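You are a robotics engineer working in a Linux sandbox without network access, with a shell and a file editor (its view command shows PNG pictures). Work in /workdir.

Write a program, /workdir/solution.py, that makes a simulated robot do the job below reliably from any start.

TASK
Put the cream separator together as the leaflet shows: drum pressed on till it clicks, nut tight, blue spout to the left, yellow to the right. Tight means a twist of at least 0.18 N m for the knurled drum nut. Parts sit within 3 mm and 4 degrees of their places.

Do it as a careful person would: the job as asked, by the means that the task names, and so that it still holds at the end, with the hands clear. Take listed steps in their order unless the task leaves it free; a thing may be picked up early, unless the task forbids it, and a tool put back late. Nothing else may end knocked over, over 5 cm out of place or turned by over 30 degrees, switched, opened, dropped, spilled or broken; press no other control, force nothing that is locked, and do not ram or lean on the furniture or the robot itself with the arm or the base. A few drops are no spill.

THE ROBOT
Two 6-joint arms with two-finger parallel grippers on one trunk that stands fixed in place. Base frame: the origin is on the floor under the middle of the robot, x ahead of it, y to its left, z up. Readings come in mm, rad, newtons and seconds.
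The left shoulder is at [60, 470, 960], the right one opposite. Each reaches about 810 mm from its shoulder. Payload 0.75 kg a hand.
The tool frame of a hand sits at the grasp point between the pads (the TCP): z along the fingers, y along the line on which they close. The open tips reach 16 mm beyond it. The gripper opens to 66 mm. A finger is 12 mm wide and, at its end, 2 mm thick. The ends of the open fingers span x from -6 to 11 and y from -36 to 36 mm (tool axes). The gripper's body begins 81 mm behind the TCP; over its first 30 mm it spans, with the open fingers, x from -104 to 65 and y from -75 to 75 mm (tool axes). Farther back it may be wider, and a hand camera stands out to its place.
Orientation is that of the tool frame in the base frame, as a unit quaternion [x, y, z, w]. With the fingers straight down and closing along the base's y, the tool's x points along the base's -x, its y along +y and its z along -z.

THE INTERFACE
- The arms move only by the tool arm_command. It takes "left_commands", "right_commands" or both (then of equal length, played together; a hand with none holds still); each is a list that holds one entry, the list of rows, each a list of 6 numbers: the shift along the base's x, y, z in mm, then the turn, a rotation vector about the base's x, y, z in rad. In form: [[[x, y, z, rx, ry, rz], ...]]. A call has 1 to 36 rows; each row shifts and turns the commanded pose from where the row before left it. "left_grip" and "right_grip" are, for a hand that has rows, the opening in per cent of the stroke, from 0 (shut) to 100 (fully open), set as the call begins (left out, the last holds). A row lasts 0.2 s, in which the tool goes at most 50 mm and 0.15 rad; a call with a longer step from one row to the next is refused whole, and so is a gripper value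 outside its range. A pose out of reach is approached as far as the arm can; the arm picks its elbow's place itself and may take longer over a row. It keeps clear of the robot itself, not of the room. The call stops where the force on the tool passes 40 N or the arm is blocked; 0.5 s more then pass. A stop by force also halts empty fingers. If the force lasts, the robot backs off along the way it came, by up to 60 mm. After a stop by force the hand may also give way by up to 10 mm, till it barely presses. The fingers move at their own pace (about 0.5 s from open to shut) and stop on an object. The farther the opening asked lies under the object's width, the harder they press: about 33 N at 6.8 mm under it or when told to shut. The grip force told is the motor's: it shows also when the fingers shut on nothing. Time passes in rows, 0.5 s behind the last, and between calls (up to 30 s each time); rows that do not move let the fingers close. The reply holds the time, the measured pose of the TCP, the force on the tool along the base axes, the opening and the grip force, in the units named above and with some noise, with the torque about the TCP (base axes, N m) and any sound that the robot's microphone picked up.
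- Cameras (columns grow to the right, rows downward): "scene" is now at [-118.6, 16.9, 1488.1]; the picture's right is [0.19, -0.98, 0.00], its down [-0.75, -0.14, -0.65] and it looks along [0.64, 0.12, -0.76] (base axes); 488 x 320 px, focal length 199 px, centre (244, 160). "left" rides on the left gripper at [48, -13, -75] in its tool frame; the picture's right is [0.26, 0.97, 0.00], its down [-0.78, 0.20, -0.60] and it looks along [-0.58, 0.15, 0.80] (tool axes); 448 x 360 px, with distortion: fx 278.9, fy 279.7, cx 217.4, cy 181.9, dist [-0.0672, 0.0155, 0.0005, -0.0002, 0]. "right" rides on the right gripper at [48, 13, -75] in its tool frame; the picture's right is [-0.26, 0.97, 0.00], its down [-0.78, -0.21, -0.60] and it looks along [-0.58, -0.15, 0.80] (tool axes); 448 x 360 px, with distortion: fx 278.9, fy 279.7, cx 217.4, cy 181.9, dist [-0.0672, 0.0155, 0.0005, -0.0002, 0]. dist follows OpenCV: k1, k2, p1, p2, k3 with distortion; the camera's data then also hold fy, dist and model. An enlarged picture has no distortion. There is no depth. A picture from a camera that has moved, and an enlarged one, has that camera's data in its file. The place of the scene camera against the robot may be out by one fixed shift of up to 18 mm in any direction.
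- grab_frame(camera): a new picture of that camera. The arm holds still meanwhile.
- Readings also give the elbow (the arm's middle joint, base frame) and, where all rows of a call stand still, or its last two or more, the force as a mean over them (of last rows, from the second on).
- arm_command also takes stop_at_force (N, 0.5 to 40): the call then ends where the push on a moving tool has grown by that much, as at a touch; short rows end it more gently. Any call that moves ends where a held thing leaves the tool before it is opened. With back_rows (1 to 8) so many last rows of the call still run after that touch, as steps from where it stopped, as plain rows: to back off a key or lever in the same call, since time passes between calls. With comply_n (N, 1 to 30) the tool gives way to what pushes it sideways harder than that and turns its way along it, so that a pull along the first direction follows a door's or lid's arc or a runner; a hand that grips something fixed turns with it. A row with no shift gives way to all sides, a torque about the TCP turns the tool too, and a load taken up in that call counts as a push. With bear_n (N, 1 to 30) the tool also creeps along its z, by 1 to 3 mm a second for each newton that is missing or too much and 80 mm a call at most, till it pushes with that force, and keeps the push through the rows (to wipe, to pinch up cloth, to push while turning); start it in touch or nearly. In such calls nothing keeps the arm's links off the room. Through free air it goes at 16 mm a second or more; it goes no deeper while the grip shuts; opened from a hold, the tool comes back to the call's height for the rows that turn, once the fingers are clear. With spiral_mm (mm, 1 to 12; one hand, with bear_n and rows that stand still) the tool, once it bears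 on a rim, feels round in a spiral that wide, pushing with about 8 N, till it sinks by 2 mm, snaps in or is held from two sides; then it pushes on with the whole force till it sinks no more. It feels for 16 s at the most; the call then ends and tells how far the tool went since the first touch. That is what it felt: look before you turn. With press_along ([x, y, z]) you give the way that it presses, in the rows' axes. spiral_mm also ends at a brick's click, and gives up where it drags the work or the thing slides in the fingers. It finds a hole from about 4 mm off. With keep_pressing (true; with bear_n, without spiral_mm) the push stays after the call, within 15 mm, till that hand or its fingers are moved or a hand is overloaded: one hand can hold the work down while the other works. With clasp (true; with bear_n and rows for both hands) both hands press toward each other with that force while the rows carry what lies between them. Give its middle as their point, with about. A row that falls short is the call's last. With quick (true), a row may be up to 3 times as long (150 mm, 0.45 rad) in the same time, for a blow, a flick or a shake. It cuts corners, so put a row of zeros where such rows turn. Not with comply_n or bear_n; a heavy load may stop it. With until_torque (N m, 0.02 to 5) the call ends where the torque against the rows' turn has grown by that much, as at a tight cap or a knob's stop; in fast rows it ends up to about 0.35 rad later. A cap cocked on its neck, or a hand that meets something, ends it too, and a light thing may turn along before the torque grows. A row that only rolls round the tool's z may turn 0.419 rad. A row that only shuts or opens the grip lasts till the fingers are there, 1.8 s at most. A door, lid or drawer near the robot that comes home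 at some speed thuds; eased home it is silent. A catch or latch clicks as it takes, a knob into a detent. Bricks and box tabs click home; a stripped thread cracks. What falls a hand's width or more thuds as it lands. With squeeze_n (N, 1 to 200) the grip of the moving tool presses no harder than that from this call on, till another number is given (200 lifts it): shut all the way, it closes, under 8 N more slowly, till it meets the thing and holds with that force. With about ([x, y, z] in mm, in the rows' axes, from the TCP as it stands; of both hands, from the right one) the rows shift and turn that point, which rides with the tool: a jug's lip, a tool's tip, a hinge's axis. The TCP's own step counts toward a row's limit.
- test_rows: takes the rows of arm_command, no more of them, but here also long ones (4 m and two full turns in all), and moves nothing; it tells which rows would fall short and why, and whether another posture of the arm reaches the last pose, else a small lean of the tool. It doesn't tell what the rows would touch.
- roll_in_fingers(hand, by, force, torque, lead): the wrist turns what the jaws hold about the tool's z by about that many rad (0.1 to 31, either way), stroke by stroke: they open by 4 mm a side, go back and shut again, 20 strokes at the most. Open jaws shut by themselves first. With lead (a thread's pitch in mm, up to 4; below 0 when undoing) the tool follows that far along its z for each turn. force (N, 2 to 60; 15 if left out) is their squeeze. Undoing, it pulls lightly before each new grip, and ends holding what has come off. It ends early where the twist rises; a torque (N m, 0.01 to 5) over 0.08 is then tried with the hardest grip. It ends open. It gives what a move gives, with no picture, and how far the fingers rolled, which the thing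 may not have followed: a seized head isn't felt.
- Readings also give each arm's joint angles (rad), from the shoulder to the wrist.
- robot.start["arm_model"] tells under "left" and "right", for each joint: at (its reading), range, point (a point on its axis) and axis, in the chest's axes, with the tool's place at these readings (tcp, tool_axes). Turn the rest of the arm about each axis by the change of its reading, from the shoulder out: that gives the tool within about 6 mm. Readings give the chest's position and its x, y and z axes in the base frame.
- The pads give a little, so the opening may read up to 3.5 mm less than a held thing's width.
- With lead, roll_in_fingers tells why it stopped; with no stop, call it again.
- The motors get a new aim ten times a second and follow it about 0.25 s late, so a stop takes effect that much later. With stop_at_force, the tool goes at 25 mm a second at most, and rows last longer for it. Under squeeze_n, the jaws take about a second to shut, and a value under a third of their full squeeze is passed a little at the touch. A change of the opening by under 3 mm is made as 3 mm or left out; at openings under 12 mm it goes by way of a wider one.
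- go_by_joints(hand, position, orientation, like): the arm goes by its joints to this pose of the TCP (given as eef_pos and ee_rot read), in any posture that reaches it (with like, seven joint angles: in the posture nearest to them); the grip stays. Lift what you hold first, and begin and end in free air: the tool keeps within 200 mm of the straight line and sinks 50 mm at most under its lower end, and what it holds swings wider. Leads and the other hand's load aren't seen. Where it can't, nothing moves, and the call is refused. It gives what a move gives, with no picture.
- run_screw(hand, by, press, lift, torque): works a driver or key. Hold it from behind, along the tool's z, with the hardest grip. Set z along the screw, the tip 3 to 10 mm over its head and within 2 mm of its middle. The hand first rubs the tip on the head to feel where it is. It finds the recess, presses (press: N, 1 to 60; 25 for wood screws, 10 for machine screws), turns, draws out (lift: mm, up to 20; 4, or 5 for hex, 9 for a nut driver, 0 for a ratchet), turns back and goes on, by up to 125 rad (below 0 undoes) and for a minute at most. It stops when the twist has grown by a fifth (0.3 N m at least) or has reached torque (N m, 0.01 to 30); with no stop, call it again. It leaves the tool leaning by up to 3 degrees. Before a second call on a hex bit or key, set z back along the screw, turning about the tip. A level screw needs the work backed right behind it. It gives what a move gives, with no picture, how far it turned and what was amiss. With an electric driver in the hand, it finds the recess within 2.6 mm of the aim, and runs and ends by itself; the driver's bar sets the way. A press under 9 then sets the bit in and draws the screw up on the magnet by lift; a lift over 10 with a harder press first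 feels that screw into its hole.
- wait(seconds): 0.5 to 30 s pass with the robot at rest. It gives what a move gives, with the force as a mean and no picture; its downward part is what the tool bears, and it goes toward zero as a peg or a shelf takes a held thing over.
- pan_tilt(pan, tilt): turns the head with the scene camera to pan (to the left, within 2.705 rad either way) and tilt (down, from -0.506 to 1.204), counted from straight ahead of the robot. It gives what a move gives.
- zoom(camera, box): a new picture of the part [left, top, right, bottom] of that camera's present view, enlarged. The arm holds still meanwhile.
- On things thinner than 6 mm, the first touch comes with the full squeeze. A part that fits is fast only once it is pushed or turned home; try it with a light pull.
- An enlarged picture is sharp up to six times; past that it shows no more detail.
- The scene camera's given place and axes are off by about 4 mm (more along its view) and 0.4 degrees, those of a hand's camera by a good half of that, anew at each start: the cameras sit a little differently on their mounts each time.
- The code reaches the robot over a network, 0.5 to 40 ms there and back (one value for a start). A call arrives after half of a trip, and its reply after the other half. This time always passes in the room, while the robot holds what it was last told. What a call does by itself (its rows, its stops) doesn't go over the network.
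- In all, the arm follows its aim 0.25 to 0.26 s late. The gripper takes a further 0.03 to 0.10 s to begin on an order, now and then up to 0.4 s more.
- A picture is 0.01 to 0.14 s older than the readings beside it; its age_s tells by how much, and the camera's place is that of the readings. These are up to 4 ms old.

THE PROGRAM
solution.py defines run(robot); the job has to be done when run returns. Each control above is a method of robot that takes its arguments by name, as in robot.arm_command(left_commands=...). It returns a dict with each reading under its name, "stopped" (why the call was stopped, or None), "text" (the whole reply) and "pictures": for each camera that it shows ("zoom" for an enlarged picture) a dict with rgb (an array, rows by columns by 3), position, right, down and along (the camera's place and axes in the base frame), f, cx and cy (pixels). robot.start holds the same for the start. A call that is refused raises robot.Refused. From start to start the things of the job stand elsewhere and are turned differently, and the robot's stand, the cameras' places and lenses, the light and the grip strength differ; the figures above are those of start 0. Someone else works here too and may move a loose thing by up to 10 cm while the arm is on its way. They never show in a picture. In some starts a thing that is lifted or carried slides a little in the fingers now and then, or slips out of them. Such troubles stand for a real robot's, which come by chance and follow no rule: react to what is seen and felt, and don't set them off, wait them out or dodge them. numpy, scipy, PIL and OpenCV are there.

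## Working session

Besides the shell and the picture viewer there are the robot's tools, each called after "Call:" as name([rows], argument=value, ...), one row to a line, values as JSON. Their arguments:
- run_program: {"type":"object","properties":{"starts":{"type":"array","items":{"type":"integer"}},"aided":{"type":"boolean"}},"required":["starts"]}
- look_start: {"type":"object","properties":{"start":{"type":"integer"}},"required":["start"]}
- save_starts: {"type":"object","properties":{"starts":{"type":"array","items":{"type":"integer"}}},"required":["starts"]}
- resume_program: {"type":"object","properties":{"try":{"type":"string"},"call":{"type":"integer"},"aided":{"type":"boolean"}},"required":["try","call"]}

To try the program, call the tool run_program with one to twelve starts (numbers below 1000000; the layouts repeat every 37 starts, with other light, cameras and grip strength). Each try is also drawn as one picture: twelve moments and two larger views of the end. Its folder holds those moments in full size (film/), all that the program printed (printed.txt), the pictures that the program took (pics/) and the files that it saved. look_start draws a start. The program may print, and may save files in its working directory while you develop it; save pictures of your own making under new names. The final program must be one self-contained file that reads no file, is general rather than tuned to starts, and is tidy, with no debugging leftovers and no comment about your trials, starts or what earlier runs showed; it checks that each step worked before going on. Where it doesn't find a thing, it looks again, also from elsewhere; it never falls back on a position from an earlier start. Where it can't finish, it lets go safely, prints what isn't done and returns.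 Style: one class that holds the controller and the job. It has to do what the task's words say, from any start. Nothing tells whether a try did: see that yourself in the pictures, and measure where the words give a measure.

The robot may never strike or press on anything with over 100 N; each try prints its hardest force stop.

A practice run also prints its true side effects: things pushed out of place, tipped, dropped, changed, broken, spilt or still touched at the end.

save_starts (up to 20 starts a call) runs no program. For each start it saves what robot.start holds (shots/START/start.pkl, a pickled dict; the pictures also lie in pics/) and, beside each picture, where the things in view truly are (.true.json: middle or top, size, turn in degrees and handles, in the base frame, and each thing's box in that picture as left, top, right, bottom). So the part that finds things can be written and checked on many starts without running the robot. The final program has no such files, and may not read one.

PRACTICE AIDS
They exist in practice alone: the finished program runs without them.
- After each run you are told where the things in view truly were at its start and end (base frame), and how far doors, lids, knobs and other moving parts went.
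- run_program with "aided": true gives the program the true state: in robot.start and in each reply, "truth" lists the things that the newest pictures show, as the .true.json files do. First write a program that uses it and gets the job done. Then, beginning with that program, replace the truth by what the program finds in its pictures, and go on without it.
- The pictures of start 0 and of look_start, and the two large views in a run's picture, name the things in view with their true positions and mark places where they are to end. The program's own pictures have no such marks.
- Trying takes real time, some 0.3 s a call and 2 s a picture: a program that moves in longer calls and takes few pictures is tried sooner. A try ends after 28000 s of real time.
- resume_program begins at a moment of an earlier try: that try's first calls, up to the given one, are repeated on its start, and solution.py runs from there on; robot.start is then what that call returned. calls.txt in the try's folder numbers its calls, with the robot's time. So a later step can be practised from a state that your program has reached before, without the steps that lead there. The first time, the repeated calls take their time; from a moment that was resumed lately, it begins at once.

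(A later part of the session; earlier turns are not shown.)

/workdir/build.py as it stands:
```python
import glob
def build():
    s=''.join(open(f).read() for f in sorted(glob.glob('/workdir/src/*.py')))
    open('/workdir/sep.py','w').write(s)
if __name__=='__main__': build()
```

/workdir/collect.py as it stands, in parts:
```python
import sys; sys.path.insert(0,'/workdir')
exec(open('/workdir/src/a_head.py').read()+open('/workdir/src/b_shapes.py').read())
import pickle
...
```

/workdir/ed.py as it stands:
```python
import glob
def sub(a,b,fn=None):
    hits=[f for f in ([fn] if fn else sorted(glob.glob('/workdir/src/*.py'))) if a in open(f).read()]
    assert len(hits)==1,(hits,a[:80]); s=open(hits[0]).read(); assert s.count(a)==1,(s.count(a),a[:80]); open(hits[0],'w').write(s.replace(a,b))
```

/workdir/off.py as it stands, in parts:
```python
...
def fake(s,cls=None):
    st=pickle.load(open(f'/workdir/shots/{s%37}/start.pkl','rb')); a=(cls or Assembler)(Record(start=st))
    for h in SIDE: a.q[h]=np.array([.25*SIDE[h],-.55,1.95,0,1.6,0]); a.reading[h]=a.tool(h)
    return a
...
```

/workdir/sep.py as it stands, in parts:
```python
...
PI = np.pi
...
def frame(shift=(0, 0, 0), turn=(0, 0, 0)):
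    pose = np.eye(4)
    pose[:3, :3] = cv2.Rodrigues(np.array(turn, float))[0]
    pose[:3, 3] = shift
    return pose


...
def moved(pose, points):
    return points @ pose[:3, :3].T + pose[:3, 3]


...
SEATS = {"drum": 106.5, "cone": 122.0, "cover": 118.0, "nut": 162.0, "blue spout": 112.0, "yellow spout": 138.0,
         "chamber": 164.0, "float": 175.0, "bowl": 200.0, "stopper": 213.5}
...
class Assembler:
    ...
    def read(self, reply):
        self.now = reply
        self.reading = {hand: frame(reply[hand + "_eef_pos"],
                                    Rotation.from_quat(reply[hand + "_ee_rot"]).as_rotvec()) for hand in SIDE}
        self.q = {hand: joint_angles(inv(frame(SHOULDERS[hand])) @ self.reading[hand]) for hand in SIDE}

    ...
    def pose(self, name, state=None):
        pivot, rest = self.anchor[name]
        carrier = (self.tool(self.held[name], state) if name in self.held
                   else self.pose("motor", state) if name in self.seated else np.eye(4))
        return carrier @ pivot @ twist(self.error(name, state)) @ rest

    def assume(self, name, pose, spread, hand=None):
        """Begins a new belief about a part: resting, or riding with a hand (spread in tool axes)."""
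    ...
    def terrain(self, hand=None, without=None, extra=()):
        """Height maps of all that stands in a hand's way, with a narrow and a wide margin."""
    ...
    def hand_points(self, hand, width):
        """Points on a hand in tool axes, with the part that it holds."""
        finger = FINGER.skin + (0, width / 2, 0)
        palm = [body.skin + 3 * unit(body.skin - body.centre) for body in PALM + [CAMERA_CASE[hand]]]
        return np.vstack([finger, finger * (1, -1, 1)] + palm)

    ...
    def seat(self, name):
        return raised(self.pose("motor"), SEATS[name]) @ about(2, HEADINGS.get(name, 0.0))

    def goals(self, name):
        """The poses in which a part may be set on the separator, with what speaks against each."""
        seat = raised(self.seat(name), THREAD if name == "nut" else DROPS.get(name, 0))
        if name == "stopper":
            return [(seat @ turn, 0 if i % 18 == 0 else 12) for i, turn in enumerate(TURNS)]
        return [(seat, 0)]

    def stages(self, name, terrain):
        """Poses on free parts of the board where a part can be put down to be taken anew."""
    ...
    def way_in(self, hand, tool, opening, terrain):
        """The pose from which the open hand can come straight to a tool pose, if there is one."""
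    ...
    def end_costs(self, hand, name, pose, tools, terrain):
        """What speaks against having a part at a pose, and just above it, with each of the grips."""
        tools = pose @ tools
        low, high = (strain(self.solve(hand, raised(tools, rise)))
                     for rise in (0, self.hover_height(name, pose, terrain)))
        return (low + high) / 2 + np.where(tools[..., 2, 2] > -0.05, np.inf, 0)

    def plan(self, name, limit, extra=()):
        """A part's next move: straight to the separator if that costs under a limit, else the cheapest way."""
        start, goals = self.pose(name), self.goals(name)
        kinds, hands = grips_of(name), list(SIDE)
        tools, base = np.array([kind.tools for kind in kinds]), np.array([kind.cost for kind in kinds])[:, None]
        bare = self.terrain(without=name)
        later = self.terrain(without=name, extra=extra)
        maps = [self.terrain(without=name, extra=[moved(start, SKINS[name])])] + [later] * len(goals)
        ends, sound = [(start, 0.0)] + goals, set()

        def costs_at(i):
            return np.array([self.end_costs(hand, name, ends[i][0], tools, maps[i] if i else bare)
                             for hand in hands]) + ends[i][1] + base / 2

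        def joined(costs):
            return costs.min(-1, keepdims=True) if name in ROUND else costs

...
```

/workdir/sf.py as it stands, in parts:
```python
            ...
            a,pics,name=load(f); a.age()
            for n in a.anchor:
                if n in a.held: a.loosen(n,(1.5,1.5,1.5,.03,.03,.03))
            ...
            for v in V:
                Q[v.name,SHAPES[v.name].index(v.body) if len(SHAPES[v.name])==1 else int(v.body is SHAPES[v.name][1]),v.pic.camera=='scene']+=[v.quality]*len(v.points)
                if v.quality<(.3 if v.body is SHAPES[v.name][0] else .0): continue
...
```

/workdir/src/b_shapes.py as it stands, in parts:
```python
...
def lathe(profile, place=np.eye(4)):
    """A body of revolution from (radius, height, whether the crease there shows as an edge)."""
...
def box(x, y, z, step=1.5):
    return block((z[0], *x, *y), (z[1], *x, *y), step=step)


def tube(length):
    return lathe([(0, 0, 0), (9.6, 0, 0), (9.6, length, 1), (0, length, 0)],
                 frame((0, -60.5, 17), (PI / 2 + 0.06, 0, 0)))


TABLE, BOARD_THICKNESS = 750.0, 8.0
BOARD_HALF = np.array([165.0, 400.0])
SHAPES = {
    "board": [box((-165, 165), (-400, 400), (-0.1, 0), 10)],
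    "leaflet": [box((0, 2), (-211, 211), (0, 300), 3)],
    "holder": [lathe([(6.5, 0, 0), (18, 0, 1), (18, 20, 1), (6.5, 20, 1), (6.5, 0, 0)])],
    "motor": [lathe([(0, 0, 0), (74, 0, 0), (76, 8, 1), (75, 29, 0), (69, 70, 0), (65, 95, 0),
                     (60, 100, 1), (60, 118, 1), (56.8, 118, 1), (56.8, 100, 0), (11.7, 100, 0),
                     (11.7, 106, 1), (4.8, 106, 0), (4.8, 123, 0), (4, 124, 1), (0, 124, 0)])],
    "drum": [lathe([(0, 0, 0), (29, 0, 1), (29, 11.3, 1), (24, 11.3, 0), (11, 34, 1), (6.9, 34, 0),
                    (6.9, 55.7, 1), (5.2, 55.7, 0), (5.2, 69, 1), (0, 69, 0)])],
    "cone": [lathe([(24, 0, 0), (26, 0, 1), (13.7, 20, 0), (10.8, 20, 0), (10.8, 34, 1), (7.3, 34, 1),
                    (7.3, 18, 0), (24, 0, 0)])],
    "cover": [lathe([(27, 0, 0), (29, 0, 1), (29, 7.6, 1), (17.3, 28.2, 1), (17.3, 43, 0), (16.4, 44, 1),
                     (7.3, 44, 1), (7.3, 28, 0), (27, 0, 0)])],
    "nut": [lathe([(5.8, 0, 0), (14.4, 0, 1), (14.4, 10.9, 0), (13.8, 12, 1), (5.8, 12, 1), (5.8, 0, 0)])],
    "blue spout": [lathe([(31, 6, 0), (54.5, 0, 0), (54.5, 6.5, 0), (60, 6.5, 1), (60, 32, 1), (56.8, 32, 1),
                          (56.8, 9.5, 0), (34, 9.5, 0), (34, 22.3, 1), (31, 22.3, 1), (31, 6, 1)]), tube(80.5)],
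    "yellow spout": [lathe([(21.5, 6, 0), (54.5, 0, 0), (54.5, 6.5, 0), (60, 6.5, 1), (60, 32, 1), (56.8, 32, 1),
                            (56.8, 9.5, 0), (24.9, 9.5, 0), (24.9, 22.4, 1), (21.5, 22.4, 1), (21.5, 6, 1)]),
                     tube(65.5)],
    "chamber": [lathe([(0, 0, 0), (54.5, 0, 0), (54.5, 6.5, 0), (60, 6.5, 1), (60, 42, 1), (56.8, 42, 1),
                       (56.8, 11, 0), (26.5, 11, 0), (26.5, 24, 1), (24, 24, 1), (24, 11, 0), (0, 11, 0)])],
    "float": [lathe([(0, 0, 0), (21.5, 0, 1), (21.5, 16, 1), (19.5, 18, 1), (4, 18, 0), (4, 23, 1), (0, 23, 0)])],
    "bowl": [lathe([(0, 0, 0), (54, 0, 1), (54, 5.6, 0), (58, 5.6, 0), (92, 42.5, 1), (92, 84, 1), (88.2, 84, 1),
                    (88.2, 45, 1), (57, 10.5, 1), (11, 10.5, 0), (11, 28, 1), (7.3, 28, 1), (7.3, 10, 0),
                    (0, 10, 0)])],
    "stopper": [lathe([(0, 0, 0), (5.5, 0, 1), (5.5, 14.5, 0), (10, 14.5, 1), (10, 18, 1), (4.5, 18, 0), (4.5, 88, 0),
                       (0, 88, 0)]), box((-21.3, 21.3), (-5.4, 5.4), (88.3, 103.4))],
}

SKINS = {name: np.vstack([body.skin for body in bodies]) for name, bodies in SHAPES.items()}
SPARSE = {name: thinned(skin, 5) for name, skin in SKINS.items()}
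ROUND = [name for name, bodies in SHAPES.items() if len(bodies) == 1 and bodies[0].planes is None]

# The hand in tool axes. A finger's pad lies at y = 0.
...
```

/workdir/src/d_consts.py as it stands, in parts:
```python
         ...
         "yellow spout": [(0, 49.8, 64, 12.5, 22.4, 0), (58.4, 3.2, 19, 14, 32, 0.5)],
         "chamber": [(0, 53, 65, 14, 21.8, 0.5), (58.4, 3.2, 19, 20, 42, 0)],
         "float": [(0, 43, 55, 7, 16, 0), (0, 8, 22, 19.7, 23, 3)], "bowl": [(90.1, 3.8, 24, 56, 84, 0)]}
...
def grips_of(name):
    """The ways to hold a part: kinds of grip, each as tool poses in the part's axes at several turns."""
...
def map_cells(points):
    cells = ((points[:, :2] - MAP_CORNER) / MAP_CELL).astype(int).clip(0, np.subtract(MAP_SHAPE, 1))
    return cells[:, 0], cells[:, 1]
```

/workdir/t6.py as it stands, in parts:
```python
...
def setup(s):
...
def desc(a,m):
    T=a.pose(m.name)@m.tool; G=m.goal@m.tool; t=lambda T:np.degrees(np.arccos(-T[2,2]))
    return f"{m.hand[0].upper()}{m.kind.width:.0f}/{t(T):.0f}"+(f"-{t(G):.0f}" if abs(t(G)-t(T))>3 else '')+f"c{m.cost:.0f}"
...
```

```bash
cd /workdir; sed -i 's/for n in a.anchor:/for n in list(a.anchor):/' sf.py; sed -i 's/Q\[v.name,SHAPES\[v.name\].index(v.body) if len(SHAPES\[v.name\])==1 else int(v.body is SHAPES\[v.name\]\[1\]),/Q[v.name,int(v.body is not SHAPES[v.name][0]),/' sf.py; time python sf.py 020 024/420-491 025
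```

```text
76
0 3.08 blu:54 bluS:70 blu1:50 blu1S:55 boa:95 boaS:84 bow:55 bowS:66 cha:59 chaS:83 con:70 conS:62 cov:68 covS:66 dru:61 druS:68 flo:57 hol:66 holS:64 mot:57 motS:79 nut:69 nutS:60 sto:67 stoS:72 sto1:73 sto1S:75 yel:66 yelS:80 yel1:40 yel1S:48
1 2.01 blu:65 bluS:82 blu1:65 blu1S:82 boa:94 boaS:84 bow:64 bowS:68 cha:62 chaS:84 con:71 conS:65 cov:75 covS:66 dru:64 druS:74 flo:71 hol:73 holS:75 mot:57 motS:82 nut:73 nutS:65 sto:74 stoS:78 sto1:73 sto1S:77 yel:73 yelS:81 yel1:58 yel1S:72
2 1.2 blu:69 bluS:84 blu1:66 blu1S:85 boa:94 boaS:84 bow:66 bowS:70 cha:62 chaS:84 con:72 conS:67 cov:76 covS:66 dru:66 druS:74 flo:70 hol:75 holS:75 mot:58 motS:83 nut:75 nutS:65 sto:77 stoS:78 sto1:72 sto1S:76 yel:74 yelS:82 yel1:65 yel1S:78
3 1.04 blu:72 bluS:85 blu1:66 blu1S:85 boa:94 boaS:84 bow:66 bowS:71 cha:63 chaS:83 con:72 conS:67 cov:76 covS:66 dru:66 druS:75 flo:70 hol:73 holS:76 mot:58 motS:84 nut:75 nutS:63 sto:78 stoS:79 sto1:73 sto1S:77 yel:75 yelS:82 yel1:70 yel1S:80
4 0.63 blu:73 bluS:84 blu1:66 blu1S:85 boa:94 boaS:84 bow:67 bowS:71 cha:63 chaS:83 con:71 conS:67 cov:76 covS:65 dru:66 druS:75 flo:69 hol:73 holS:76 mot:59 motS:85 nut:75 nutS:62 sto:79 stoS:80 sto1:73 sto1S:77 yel:76 yelS:82 yel1:72 yel1S:79
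5 0.36 blu:73 bluS:84 blu1:65 blu1S:85 boa:94 boaS:84 bow:67 bowS:71 cha:63 chaS:83 con:72 conS:67 cov:76 covS:65 dru:66 druS:75 flo:73 hol:74 holS:76 mot:60 motS:85 nut:76 nutS:62 sto:79 stoS:80 sto1:73 sto1S:77 yel:76 yelS:82 yel1:72 yel1S:80
holder 0 (6.6,0.0) (18.7,0.0) -59- (18.7,20.0)74 (6.6,20.0)91 (6.6,0.0) 
motor 0 (0.0,0.0) (72.6,0.0) -94- (76.2,8.0)93 -94- (76.0,20.7) -94- (68.7,70.8) -89- (65.0,95.0) (59.9,100.2)74 -49- (59.9,118.2)75 (57.3,118.2)60 (57.3,100.2) (11.5,100.2) -0- (11.5,107.1)26 (5.2,107.1) -12- (5.2,123.0) (3.7,124.7)38 (0.0,124.7) 
drum 0 (0.0,0.0) (28.7,0.0)79 -53- (28.7,12.2)64 (25.3,12.2) -74- (11.2,34.0)68 (7.0,34.0) -59- (7.0,56.5)30 (5.1,56.5) -40- (5.1,68.9)72 (0.0,68.9) 
cone 0 (24.0,0.0) (25.8,0.0)66 -76- (13.9,20.1) (10.7,20.1) -74- (10.7,34.1)72 (7.5,34.1)71 (7.5,18.0) (24.0,0.0) 
cover 0 (27.0,0.0) (29.1,0.0)51 -74- (29.1,7.6)81 -80- (17.6,28.2)85 -71- (17.6,43.0) (16.6,44.2)76 (7.5,44.2)61 (7.5,28.0) (27.0,0.0) 
nut 0 (6.3,0.0) (14.4,0.0)79 -63- (14.4,10.9) (13.7,11.9)78 (6.3,11.9)75 (6.3,0.0) 
blue spout 0 (31.7,6.6)78 (54.5,0.0) (54.5,6.3) (59.9,6.3)82 -73- (59.9,32.2)75 (56.9,32.2)74 (56.9,9.5) (35.0,9.5) -70- (35.0,22.3)86 (31.7,22.3)84 (31.7,6.6) 
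blue spout 1 (0.0,0.0) (9.2,0.0) -83- (9.2,79.3)70 (0.0,79.3) [  0.   -60.5   18.15   1.65   0.     0.  ]
yellow spout 0 (21.8,6.6)80 (54.5,0.0) (54.5,6.3) (60.1,6.3)84 -78- (60.1,32.0)73 (57.4,32.0)62 (57.4,9.5) (25.1,9.5) -72- (25.1,22.1)84 (21.8,22.1)89 (21.8,6.6) 
yellow spout 1 (0.0,0.0) (9.4,0.0) -76- (9.4,64.8)65 (0.0,64.8) [  0.   -60.5   17.96   1.68   0.     0.  ]
chamber 0 (0.0,0.0) (54.5,0.0) (54.5,6.8) (60.2,6.8)81 -74- (60.2,42.5)75 (57.3,42.5)60 (57.3,11.0) (26.5,11.0) -67- (26.5,24.3)55 (23.4,24.3)46 (23.4,11.0) (0.0,11.0) 
float 0 (0.0,0.0) (21.6,0.0) -93- (21.6,17.1)75 (19.9,19.1)68 (3.7,19.1) (3.7,24.4) (0.0,24.4) 
bowl 0 (0.0,0.0) (54.0,0.0) (54.0,6.7) (56.8,6.7) -58- (91.8,42.3)78 -84- (91.8,83.1)51 (88.0,83.1)66 (88.0,42.6)81 (57.0,9.2)79 (11.0,9.2) (11.0,28.0) (7.3,28.0) (7.3,10.0) (0.0,10.0) 
stopper 0 (0.0,0.0) (5.7,0.0)77 -96- (5.7,18.2) (10.0,18.2)50 (10.0,20.1)48 (4.6,20.1) -93- (4.6,88.0) (0.0,88.0) 
real	0m50.251s
user	1m35.669s
sys	0m0.206s
```

```bash
cd /workdir; python - <<'EOF'
import re
from ed import sub
s=open('src/b_shapes.py').read()
i=s.index('def tube('); j=s.index('SKINS =')
new='''def tube(length):
    return lathe([(0, 0, 0), (9.3, 0, 0), (9.3, length, 1), (0, length, 0)],
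                 frame((0, -60.5, 18), (PI / 2 + 6.7 / length, 0, 0)))


def tray(hole, length):
    """A spout: a ring-shaped tray with a tube."""
    return [lathe([(hole, 6.5, 0), (54.5, 0, 0), (54.5, 6.3, 0), (60, 6.3, 1), (60, 32.1, 1), (57.1, 32.1, 1),
                   (57.1, 9.5, 0), (hole + 3.3, 9.5, 0), (hole + 3.3, 22.2, 1), (hole, 22.2, 1), (hole, 6.5, 1)]),
            tube(length)]


TABLE, BOARD_THICKNESS = 750.0, 8.0
BOARD_HALF = np.array([165.0, 400.0])
SHAPES = {
    "board": [box((-165, 165), (-400, 400), (-0.1, 0), 10)],
    "leaflet": [box((0, 2), (-211, 211), (0, 300), 3)],
    "holder": [lathe([(6.6, 0, 0), (18.5, 0, 1), (18.5, 20, 1), (6.6, 20, 1), (6.6, 0, 0)])],
    "motor": [lathe([(0, 0, 0), (72.6, 0, 0), (76.2, 8, 1), (76, 20.7, 0), (68.7, 70.8, 0), (65, 95, 0),
                     (60, 100.2, 1), (60, 118.1, 1), (57.3, 118.1, 1), (57.3, 100.2, 0), (11.6, 100.2, 0),
                     (11.6, 106.5, 1), (5, 106.5, 0), (5, 123, 0), (3.8, 124.5, 1), (0, 124.5, 0)])],
    "drum": [lathe([(0, 0, 0), (28.8, 0, 1), (28.8, 12, 1), (25, 12, 0), (11.2, 34, 1), (7, 34, 0),
                    (7, 56, 1), (5.1, 56, 0), (5.1, 69, 1), (0, 69, 0)])],
    "cone": [lathe([(24, 0, 0), (25.9, 0, 1), (13.8, 20, 0), (10.7, 20, 0), (10.7, 34, 1), (7.5, 34, 1),
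                    (7.5, 18, 0), (24, 0, 0)])],
    "cover": [lathe([(27, 0, 0), (29.1, 0, 1), (29.1, 7.6, 1), (17.6, 28.2, 1), (17.6, 43, 0), (16.6, 44.1, 1),
                     (7.5, 44.1, 1), (7.5, 28, 0), (27, 0, 0)])],
    "nut": [lathe([(6.3, 0, 0), (14.4, 0, 1), (14.4, 10.9, 0), (13.7, 12, 1), (6.3, 12, 1), (6.3, 0, 0)])],
    "blue spout": tray(31.7, 79.5),
    "yellow spout": tray(21.8, 64.8),
    "chamber": [lathe([(0, 0, 0), (54.5, 0, 0), (54.5, 6.5, 0), (60.1, 6.5, 1), (60.1, 42.3, 1), (57.2, 42.3, 1),
                       (57.2, 11, 0), (26.5, 11, 0), (26.5, 24.2, 1), (23.4, 24.2, 1), (23.4, 11, 0), (0, 11, 0)])],
    "float": [lathe([(0, 0, 0), (21.6, 0, 1), (21.6, 16.5, 1), (19.7, 18.5, 1), (4, 18.5, 0), (4, 23.5, 1),
                     (0, 23.5, 0)])],
    "bowl": [lathe([(0, 0, 0), (54, 0, 1), (54, 6.3, 0), (57.5, 6.3, 0), (91.9, 42.3, 1), (91.9, 83.5, 1),
                    (88.1, 83.5, 1), (88.1, 43, 1), (57, 9.5, 1), (11, 9.5, 0), (11, 28, 1), (7.3, 28, 1),
                    (7.3, 9.5, 0), (0, 9.5, 0)])],
    "stopper": [lathe([(0, 0, 0), (5.6, 0, 1), (5.6, 16.5, 0), (10, 16.5, 1), (10, 19.5, 1), (4.6, 19.5, 0),
                       (4.6, 88, 0), (0, 88, 0)]), box((-21.3, 21.3), (-5.4, 5.4), (88.3, 103.4))],
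}

'''
open('src/b_shapes.py','w').write(s[:i]+new+s[j:])
sub('''    def plan(self, name, limit, extra=()):
        """A part's next move: straight to the separator if that costs under a limit, else the cheapest way."""
''','''    def plan(self, name, limit, before=(), after=()):
        """A part's next move: straight to the separator if that costs under a limit, else the cheapest way.

        Points that are to be kept clear of may be given for the time before it is taken, and after.
        """
''')
sub('''        bare = self.terrain(without=name)
        later = self.terrain(without=name, extra=extra)
        maps = [self.terrain(without=name, extra=[moved(start, SKINS[name])])] + [later] * len(goals)
''','''        bare, later = (self.terrain(without=name, extra=extra) for extra in (before, after))
        maps = [self.terrain(extra=before)] + [later] * len(goals)
''')
sub('(0, 53, 65, 14, 21.8, 0.5)','(0, 53, 65, 14, 24, 0.5)')
EOF
cat > t6b.py <<'EOF'
from t6 import *
for s in map(int,sys.argv[1:]):
    a=setup(s); t0=time.time(); out=f'{s}: '
    for n in SEATS:
        if n in('blue spout','bowl'):
            c=[moved(a.seat(k),SKINS[k]) for k in list(SEATS)[4:9]]; m=a.plan('stopper',11,c,c); out+=' ['+('NONE' if m is None else desc(a,m)+('' if m.final else '>'))
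            if m is None or not m.final: m=a.plan('stopper',0,(),c); out+=' | '+('NONE' if m is None else desc(a,m))
            out+=']'
        out+=' '+n[:3]+':'
        for k in range(3):
            m=a.plan(n,11 if k==0 else 99)
            if m is None: out+='NONE'; break
            out+=desc(a,m)+('' if m.final else '>')
            if m.final: break
            a.assume(n,m.goal,[0]*6)
        a.assume(n,a.seat(n),[0]*6)
    print(out,'%.0fs'%(time.time()-t0),flush=True)
EOF
export OMP_NUM_THREADS=1; python build.py; (python t6b.py $(seq 0 2 36) > v/p0.txt 2>&1 &  python t6b.py $(seq 1 2 36) > v/p1.txt 2>&1; wait); sort -n v/p0.txt v/p1.txt
```

```text
0:  dru:L14/38c1 con:L22/38c1 cov:L35/38c1 nut:R29/45c2 [NONE | NONE] blu:R4/0c9>L4/30c1 yel:R4/45c3 cha:L4/38c2 flo:L8/38c5 [NONE | NONE] bow:L5/38c1 sto:NONE 3s
1:  dru:R14/15c0 con:R22/15c0 cov:R35/15c0 nut:R29/15c0 [NONE | L9/27c17] blu:R4/0c1 yel:R50/8c0 cha:R4/8c0 flo:R8/45c5 [NONE | NONE] bow:L4/15c8>R4/8c0 sto:NONE 4s
2:  dru:R14/30c1 con:R22/30c1 cov:L35/45c1 nut:R29/30c1 [NONE | NONE] blu:R4/0c9>R4/23c0 yel:R50/30c2 cha:R4/38c1 flo:L8/38c5 [NONE | NONE] bow:L5/38c1 sto:NONE 3s
3:  dru:R14/23c0 con:R22/23c1 cov:R35/23c1 nut:R29/15c1 [L12/60c14] blu:R4/8c1 yel:R4/0c1 cha:R4/30c0 flo:L8/53c6 [L12/60c14] bow:L4/0c8>R4/23c0 sto:L12/75c5 2s
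4:  dru:R14/30c1 con:R22/30c1 cov:L35/38c1 nut:R29/30c1 [NONE | NONE] blu:R4/0c9>R4/23c0 yel:R50/30c2 cha:R4/38c1 flo:L8/38c5 [NONE | NONE] bow:L5/38c2 sto:NONE 3s
5:  dru:R14/23c0 con:R22/23c1 cov:R35/23c1 nut:R29/23c1 [NONE | NONE] blu:R4/30c3 yel:R4/15c2 cha:R4/23c0 flo:L43/0c11>R8/23c3 [NONE | NONE] bow:L4/0c8>R4/23c0 sto:NONE 4s
6:  dru:R14/30c1 con:R22/30c1 cov:R35/30c1 nut:R29/30c1 [NONE | NONE] blu:R4/0c9>R4/23c0 yel:R50/30c2 cha:R4/38c1 flo:L8/60c6 [NONE | NONE] bow:L4/8c9>R4/30c1 sto:NONE 4s
7:  dru:R14/23c0 con:R22/23c1 cov:R35/23c1 nut:R29/23c1 [NONE | NONE] blu:R4/30c3 yel:R50/23c1 cha:R4/23c0 flo:L43/0c11>R8/23c3 [NONE | NONE] bow:L4/0c8>R4/23c0 sto:NONE 4s
8:  dru:R14/30c1 con:R22/30c1 cov:L35/38c1 nut:R29/30c1 [NONE | NONE] blu:R4/0c9>R4/23c0 yel:R4/23c2 cha:R4/38c1 flo:L8/38c5 [NONE | NONE] bow:L5/38c2 sto:NONE 3s
9:  dru:R14/30c1 con:R22/30c1 cov:L35/38c1 nut:R29/30c1 [L12/68c5] blu:R4/23c2 yel:R4/23c2 cha:R4/38c1 flo:L8/38c5 [L12/68c5] bow:L5/38c2 sto:L12/68c5 1s
10:  dru:R14/30c1 con:R22/30c1 cov:L35/38c1 nut:R29/30c1 [NONE | NONE] blu:R4/0c9>R4/23c0 yel:R50/30c2 cha:R4/30c1 flo:L8/38c5 [NONE | NONE] bow:L5/38c2 sto:NONE 3s
11:  dru:R14/30c1 con:R22/30c1 cov:L35/38c1 nut:R29/30c1 [NONE | L44/52-40c16] blu:R4/0c9>R4/23c0 yel:R50/30c1 cha:R4/38c1 flo:L8/38c5 [NONE | NONE] bow:L5/38c2 sto:NONE 3s
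12:  dru:R14/30c1 con:L22/38c1 cov:L35/38c2 nut:R29/30c1 [NONE | NONE] blu:R4/0c9>R4/23c0 yel:R50/30c2 cha:R4/38c1 flo:L8/38c5 [NONE | NONE] bow:L5/38c2 sto:NONE 3s
13:  dru:R14/30c1 con:R22/30c1 cov:R35/30c1 nut:R29/30c1 [NONE | NONE] blu:R4/0c9>R4/23c0 yel:R50/30c2 cha:R4/38c1 flo:L8/38c5 [NONE | NONE] bow:L5/38c1 sto:NONE 3s
14:  dru:R14/23c1 con:R22/30c1 cov:L35/38c1 nut:R29/30c1 [NONE | NONE] blu:R4/0c9>R4/23c0 yel:R50/30c2 cha:R4/38c1 flo:L8/38c5 [NONE | NONE] bow:L5/38c1 sto:NONE 3s
15:  dru:R14/30c1 con:R22/30c1 cov:L35/38c1 nut:R29/30c1 [NONE | NONE] blu:R4/0c9>R4/23c0 yel:R50/30c2 cha:R4/30c0 flo:L8/38c5 [NONE | NONE] bow:L5/38c1 sto:NONE 3s
16:  dru:L14/30c1 con:L22/30c0 cov:R35/60c4 nut:L29/30c1 [NONE | NONE] blu:R4/8c9>L4/23c0 yel:R50/0c9>L50/30c0 cha:L4/23c1 flo:L8/30c4 [NONE | NONE] bow:L4/30c1 sto:NONE 4s
17:  dru:L14/15c0 con:L22/23c0 cov:L35/23c0 nut:L29/30c1 [NONE | NONE] blu:R4/0c8>L4/8c0 yel:L4/45c3 cha:L4/15c0 flo:L8/23c4 [NONE | NONE] bow:L4/23c0 sto:NONE 3s
18:  dru:R14/30c1 con:L22/38c1 cov:R35/30c1 nut:R29/30c1 [L12/68c4] blu:R4/0c9>R4/23c0 yel:R50/30c2 cha:R4/38c1 flo:L8/38c5 [L12/68c4] bow:L5/38c1 sto:L12/68c4 1s
19:  dru:L14/30c1 con:L22/30c1 cov:L35/30c1 nut:L29/30c0 [L12/38c13] blu:R4/8c8>L4/23c0 yel:R50/0c9>L50/30c0 cha:L4/23c1 flo:L8/30c4 [L12/38c13] bow:L4/30c1 sto:L12/38c13 3s
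20:  dru:R14/45c2 con:R22/45c3 cov:R35/52c3 nut:R29/45c2 [L44/68c16] blu:R4/15c10>R4/38c2 yel:R50/0c10>R50/0c10>R4/45c3 cha:L4/0c10>L4/0c10>L4/0c10> flo:L8/60c6 [L44/68c16] bow:L4/8c10>L4/0c10>L4/0c10> sto:L44/68c16 5s
21:  dru:R14/30c1 con:R22/30c1 cov:L35/38c1 nut:R29/30c1 [NONE | NONE] blu:R4/0c9>R4/23c0 yel:R50/30c2 cha:R4/38c1 flo:L8/38c5 [NONE | NONE] bow:L5/38c2 sto:NONE 3s
22:  dru:L14/23c1 con:L22/30c1 cov:L35/30c1 nut:L29/38c1 [NONE | NONE] blu:R4/0c9>L4/23c0 yel:R50/38c3 cha:L4/23c1 flo:L8/30c5 [NONE | NONE] bow:L4/30c1 sto:NONE 3s
23:  dru:R14/30c1 con:R22/30c1 cov:R35/30c1 nut:R29/30c1 [L44/52c14] blu:R4/0c9>R4/23c0 yel:R4/23c2 cha:R4/38c1 flo:L8/38c5 [L44/52c14] bow:L5/38c1 sto:L44/75c8 2s
24:  dru:L14/23c1 con:L22/30c1 cov:L35/30c0 nut:R29/38c2 [L12/52c5] blu:R4/0c9>L4/23c0 yel:R4/30c3 cha:L4/23c1 flo:L8/30c5 [L12/52c5] bow:L4/30c1 sto:L12/52c5 1s
25:  dru:R14/15c0 con:R22/15c0 cov:R35/15c0 nut:R29/15c0 [L9/18c29> | L9/18c29] blu:R4/0c1 yel:R50/8c0 cha:R4/8c0 flo:R8/38c4 [R44/40-52c3] bow:L4/0c8>R4/23c0 sto:R44/40-52c3 2s
26:  dru:R14/30c1 con:R22/30c1 cov:R35/30c1 nut:R29/30c1 [L44/52c14] blu:R4/0c9>R4/23c0 yel:R4/23c2 cha:R4/38c1 flo:L8/38c5 [L44/52c14] bow:L5/38c2 sto:L44/75c6 2s
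27:  dru:R14/30c1 con:R22/30c0 cov:L35/38c1 nut:R29/30c1 [L12/68c5] blu:R4/0c9>R4/23c0 yel:R50/30c2 cha:L4/38c2 flo:L8/38c5 [L12/68c5] bow:L5/38c2 sto:L12/68c5 1s
28:  dru:R14/30c1 con:R22/30c1 cov:R35/30c1 nut:R29/30c1 [NONE | NONE] blu:R4/0c9>R4/23c0 yel:R50/30c2 cha:R4/30c0 flo:L8/60c6 [NONE | NONE] bow:L4/0c9>R4/30c1 sto:NONE 3s
29:  dru:R14/8c0 con:R22/15c0 cov:R35/15c0 nut:R29/8c0 [L44/52c14] blu:R4/0c1 yel:R4/0c1 cha:R4/15c0 flo:L8/45c5 [L44/52c14] bow:L5/38c2 sto:L44/52c14 2s
30:  dru:R14/15c0 con:R22/15c0 cov:R35/15c0 nut:R29/15c0 [NONE | NONE] blu:R4/0c1 yel:R50/8c0 cha:R4/8c0 flo:L8/60c6 [NONE | NONE] bow:L4/8c8>R4/8c0 sto:NONE 3s
31:  dru:R14/30c1 con:R22/30c1 cov:L35/38c1 nut:R29/30c1 [NONE | NONE] blu:R4/0c9>R4/23c0 yel:R50/30c1 cha:R4/38c1 flo:L8/38c5 [NONE | NONE] bow:L5/38c1 sto:NONE 3s
32:  dru:L14/23c1 con:L22/30c1 cov:L35/30c0 nut:L29/38c1 [L44/52c3] blu:R4/0c9>L4/23c0 yel:R50/38c2 cha:L4/23c1 flo:L8/30c5 [L44/52c3] bow:L4/30c1 sto:L44/60c3 1s
33:  dru:R14/30c1 con:R22/30c1 cov:R35/30c1 nut:R29/30c1 [L44/52-40c15> | L44/52-40c15] blu:R4/0c9>R4/23c0 yel:R50/30c2 cha:R4/38c1 flo:L8/60c6 [L44/52-40c15> | L44/52-40c15] bow:L4/0c9>R4/30c1 sto:L44/52-40c15>R44/40-52c3 4s
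34:  dru:R14/23c0 con:R22/23c1 cov:R35/23c1 nut:R29/23c1 [NONE | NONE] blu:R4/8c1 yel:R4/0c1 cha:R4/30c0 flo:L8/45c6 [NONE | NONE] bow:L4/0c8>R4/23c0 sto:NONE 3s
35:  dru:R14/23c0 con:R22/23c1 cov:R35/23c1 nut:R29/23c1 [NONE | NONE] blu:R4/8c1 yel:R4/8c1 cha:R4/23c0 flo:L8/52c6 [NONE | NONE] bow:L4/0c8>R4/23c0 sto:NONE 3s
36:  dru:R14/30c1 con:R22/30c1 cov:L35/38c1 nut:R29/30c1 [L12/68c5] blu:R4/0c9>R4/23c0 yel:R50/30c2 cha:R4/38c1 flo:L8/38c5 [L12/68c5] bow:L5/38c2 sto:L12/68c5 1s
```

```bash
cd /workdir; cat > t8.py <<'EOF'
from t6 import *
a=setup(20)
for n in('blue spout','yellow spout','chamber','bowl','float'):
    b=fake(20); b.assume('board',a.pose('board'),[0]*6); b.assume(n,frame((400,-300,758)),[0]*6); T=b.terrain(); out=n+': '
    for k in grips_of(n):
        pts=b.hand_points('right',k.opening); okk=0; worst=[]
        for t in k.tools:
            there=moved(b.pose(n)@t,pts); c=there[:,2]-T.narrow[map_cells(there)]; okk+=c.min()>0; worst.append(pts[c.argmin()])
        out+=f"{k.width:.0f}/{np.degrees(np.arccos(-k.tools[0][2,2])):.0f}:{okk} "
    print(out)
a=setup(0); n='stopper'
for k in list(SEATS)[:4]: a.assume(k,a.seat(k),[0]*6)
kinds=grips_of(n); tools=np.array([k.tools for k in kinds])
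def rep(tag,pose,T,bare):
    for h in SIDE:
        c=a.end_costs(h,n,pose,tools,bare); o=[]
        for i,j in zip(*np.nonzero(np.isfinite(c))):
            if a.way_in(h,pose@tools[i,j],kinds[i].opening,T) is not None: o.append(f"{kinds[i].width}@{kinds[i].contact[2]}/{np.degrees(np.arccos(-tools[i,j][2,2])):.0f}")
        print(tag,h,np.isfinite(c).sum(),sorted(set(o)))
rep('start',a.pose(n),a.terrain(),a.terrain(without=n))
for k in list(SEATS)[4:9]: a.assume(k,a.seat(k),[0]*6)
rep('start full',a.pose(n),a.terrain(),a.terrain(without=n))
for i in (0,3,6,9,12,15): rep('goal%d'%(i*10),a.goals(n)[i][0],a.terrain(without=n),a.terrain(without=n))
print(len(a.stages(n,a.terrain())))
EOF
python t8.py
```

```text
blue spout: 4/0:33 4/0:33 4/8:33 4/8:33 4/15:33 4/15:33 4/23:33 4/23:33 4/30:33 4/30:33 4/38:33 4/38:33 4/45:11 4/45:11 4/52:0 4/52:0 5/60:0 5/60:0 4/68:0 4/68:0 
yellow spout: 50/0:36 50/8:36 50/15:36 50/23:36 50/30:36 50/38:36 50/45:0 50/52:0 50/60:0 50/68:0 50/75:0 50/83:0 50/90:0 50/98:0 50/105:0 50/112:0 4/0:33 4/0:33 4/8:33 4/8:33 4/15:33 4/15:33 4/23:33 4/23:33 4/30:33 4/30:33 4/38:33 4/38:33 4/45:11 4/45:11 4/52:0 4/52:0 5/60:0 5/60:0 4/68:0 4/68:0 
chamber: 53/0:36 53/8:36 53/15:36 53/23:4 53/30:0 53/38:0 53/45:0 53/52:0 53/60:0 53/68:0 53/75:0 53/83:0 53/90:0 53/98:0 53/105:0 53/112:0 4/0:36 4/0:36 4/8:36 4/8:36 4/15:36 4/15:36 4/23:36 4/23:36 4/30:36 4/30:36 4/38:27 4/38:27 4/45:0 4/45:0 4/52:0 4/52:0 5/60:0 5/60:0 4/68:0 4/68:0 
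bowl: 4/0:36 4/0:36 4/8:36 4/8:36 4/15:36 4/15:36 4/23:36 4/23:36 4/30:36 4/30:36 5/38:36 5/38:36 5/45:0 5/45:0 5/52:0 5/52:0 5/60:0 5/60:0 5/68:0 5/68:0 
float: 43/0:36 43/8:36 43/15:36 43/23:36 43/30:36 43/38:36 43/45:36 43/52:36 43/60:16 43/68:0 43/75:0 43/83:0 43/90:0 43/98:0 43/105:0 43/112:0 8/0:36 8/8:36 8/15:36 8/23:36 8/30:36 8/38:36 8/45:36 8/52:36 8/60:36 8/68:9 8/75:0 8/83:0 8/90:0 8/98:0 8/105:0 8/112:0 
start left 11 ['44@96/45', '44@96/52']
start right 0 []
start full left 11 []
start full right 0 []
goal0 left 54 ['12@96/75', '12@96/83', '44@96/68', '44@96/75', '9@45/45', '9@70/45', '9@70/52', '9@70/60']
goal0 right 19 ['12@96/83', '9@70/52', '9@70/60']
goal30 left 67 ['12@96/45', '12@96/52', '12@96/60', '12@96/68', '12@96/75', '12@96/83', '9@45/45', '9@70/45', '9@70/52', '9@70/60']
goal30 right 41 ['44@96/60', '44@96/68', '9@70/52', '9@70/60']
goal60 left 68 ['12@96/45', '12@96/52', '12@96/60', '12@96/68', '12@96/75', '12@96/83', '9@70/45', '9@70/52', '9@70/60']
goal60 right 41 ['44@96/60', '44@96/68', '9@70/60']
goal90 left 58 ['12@96/60', '12@96/68', '12@96/75', '12@96/83', '44@96/75', '9@45/45', '9@70/45', '9@70/52', '9@70/60']
goal90 right 20 ['12@96/83', '9@70/52', '9@70/60']
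goal120 left 56 ['44@96/52', '44@96/60', '44@96/68', '9@45/45', '9@70/45', '9@70/52', '9@70/60']
goal120 right 49 ['12@96/60', '12@96/68', '12@96/75', '12@96/83', '9@70/52', '9@70/60']
goal150 left 56 ['44@96/52', '44@96/60', '44@96/68', '9@70/45', '9@70/52', '9@70/60']
goal150 right 49 ['12@96/60', '12@96/68', '12@96/75', '12@96/83', '9@70/60']
125
```

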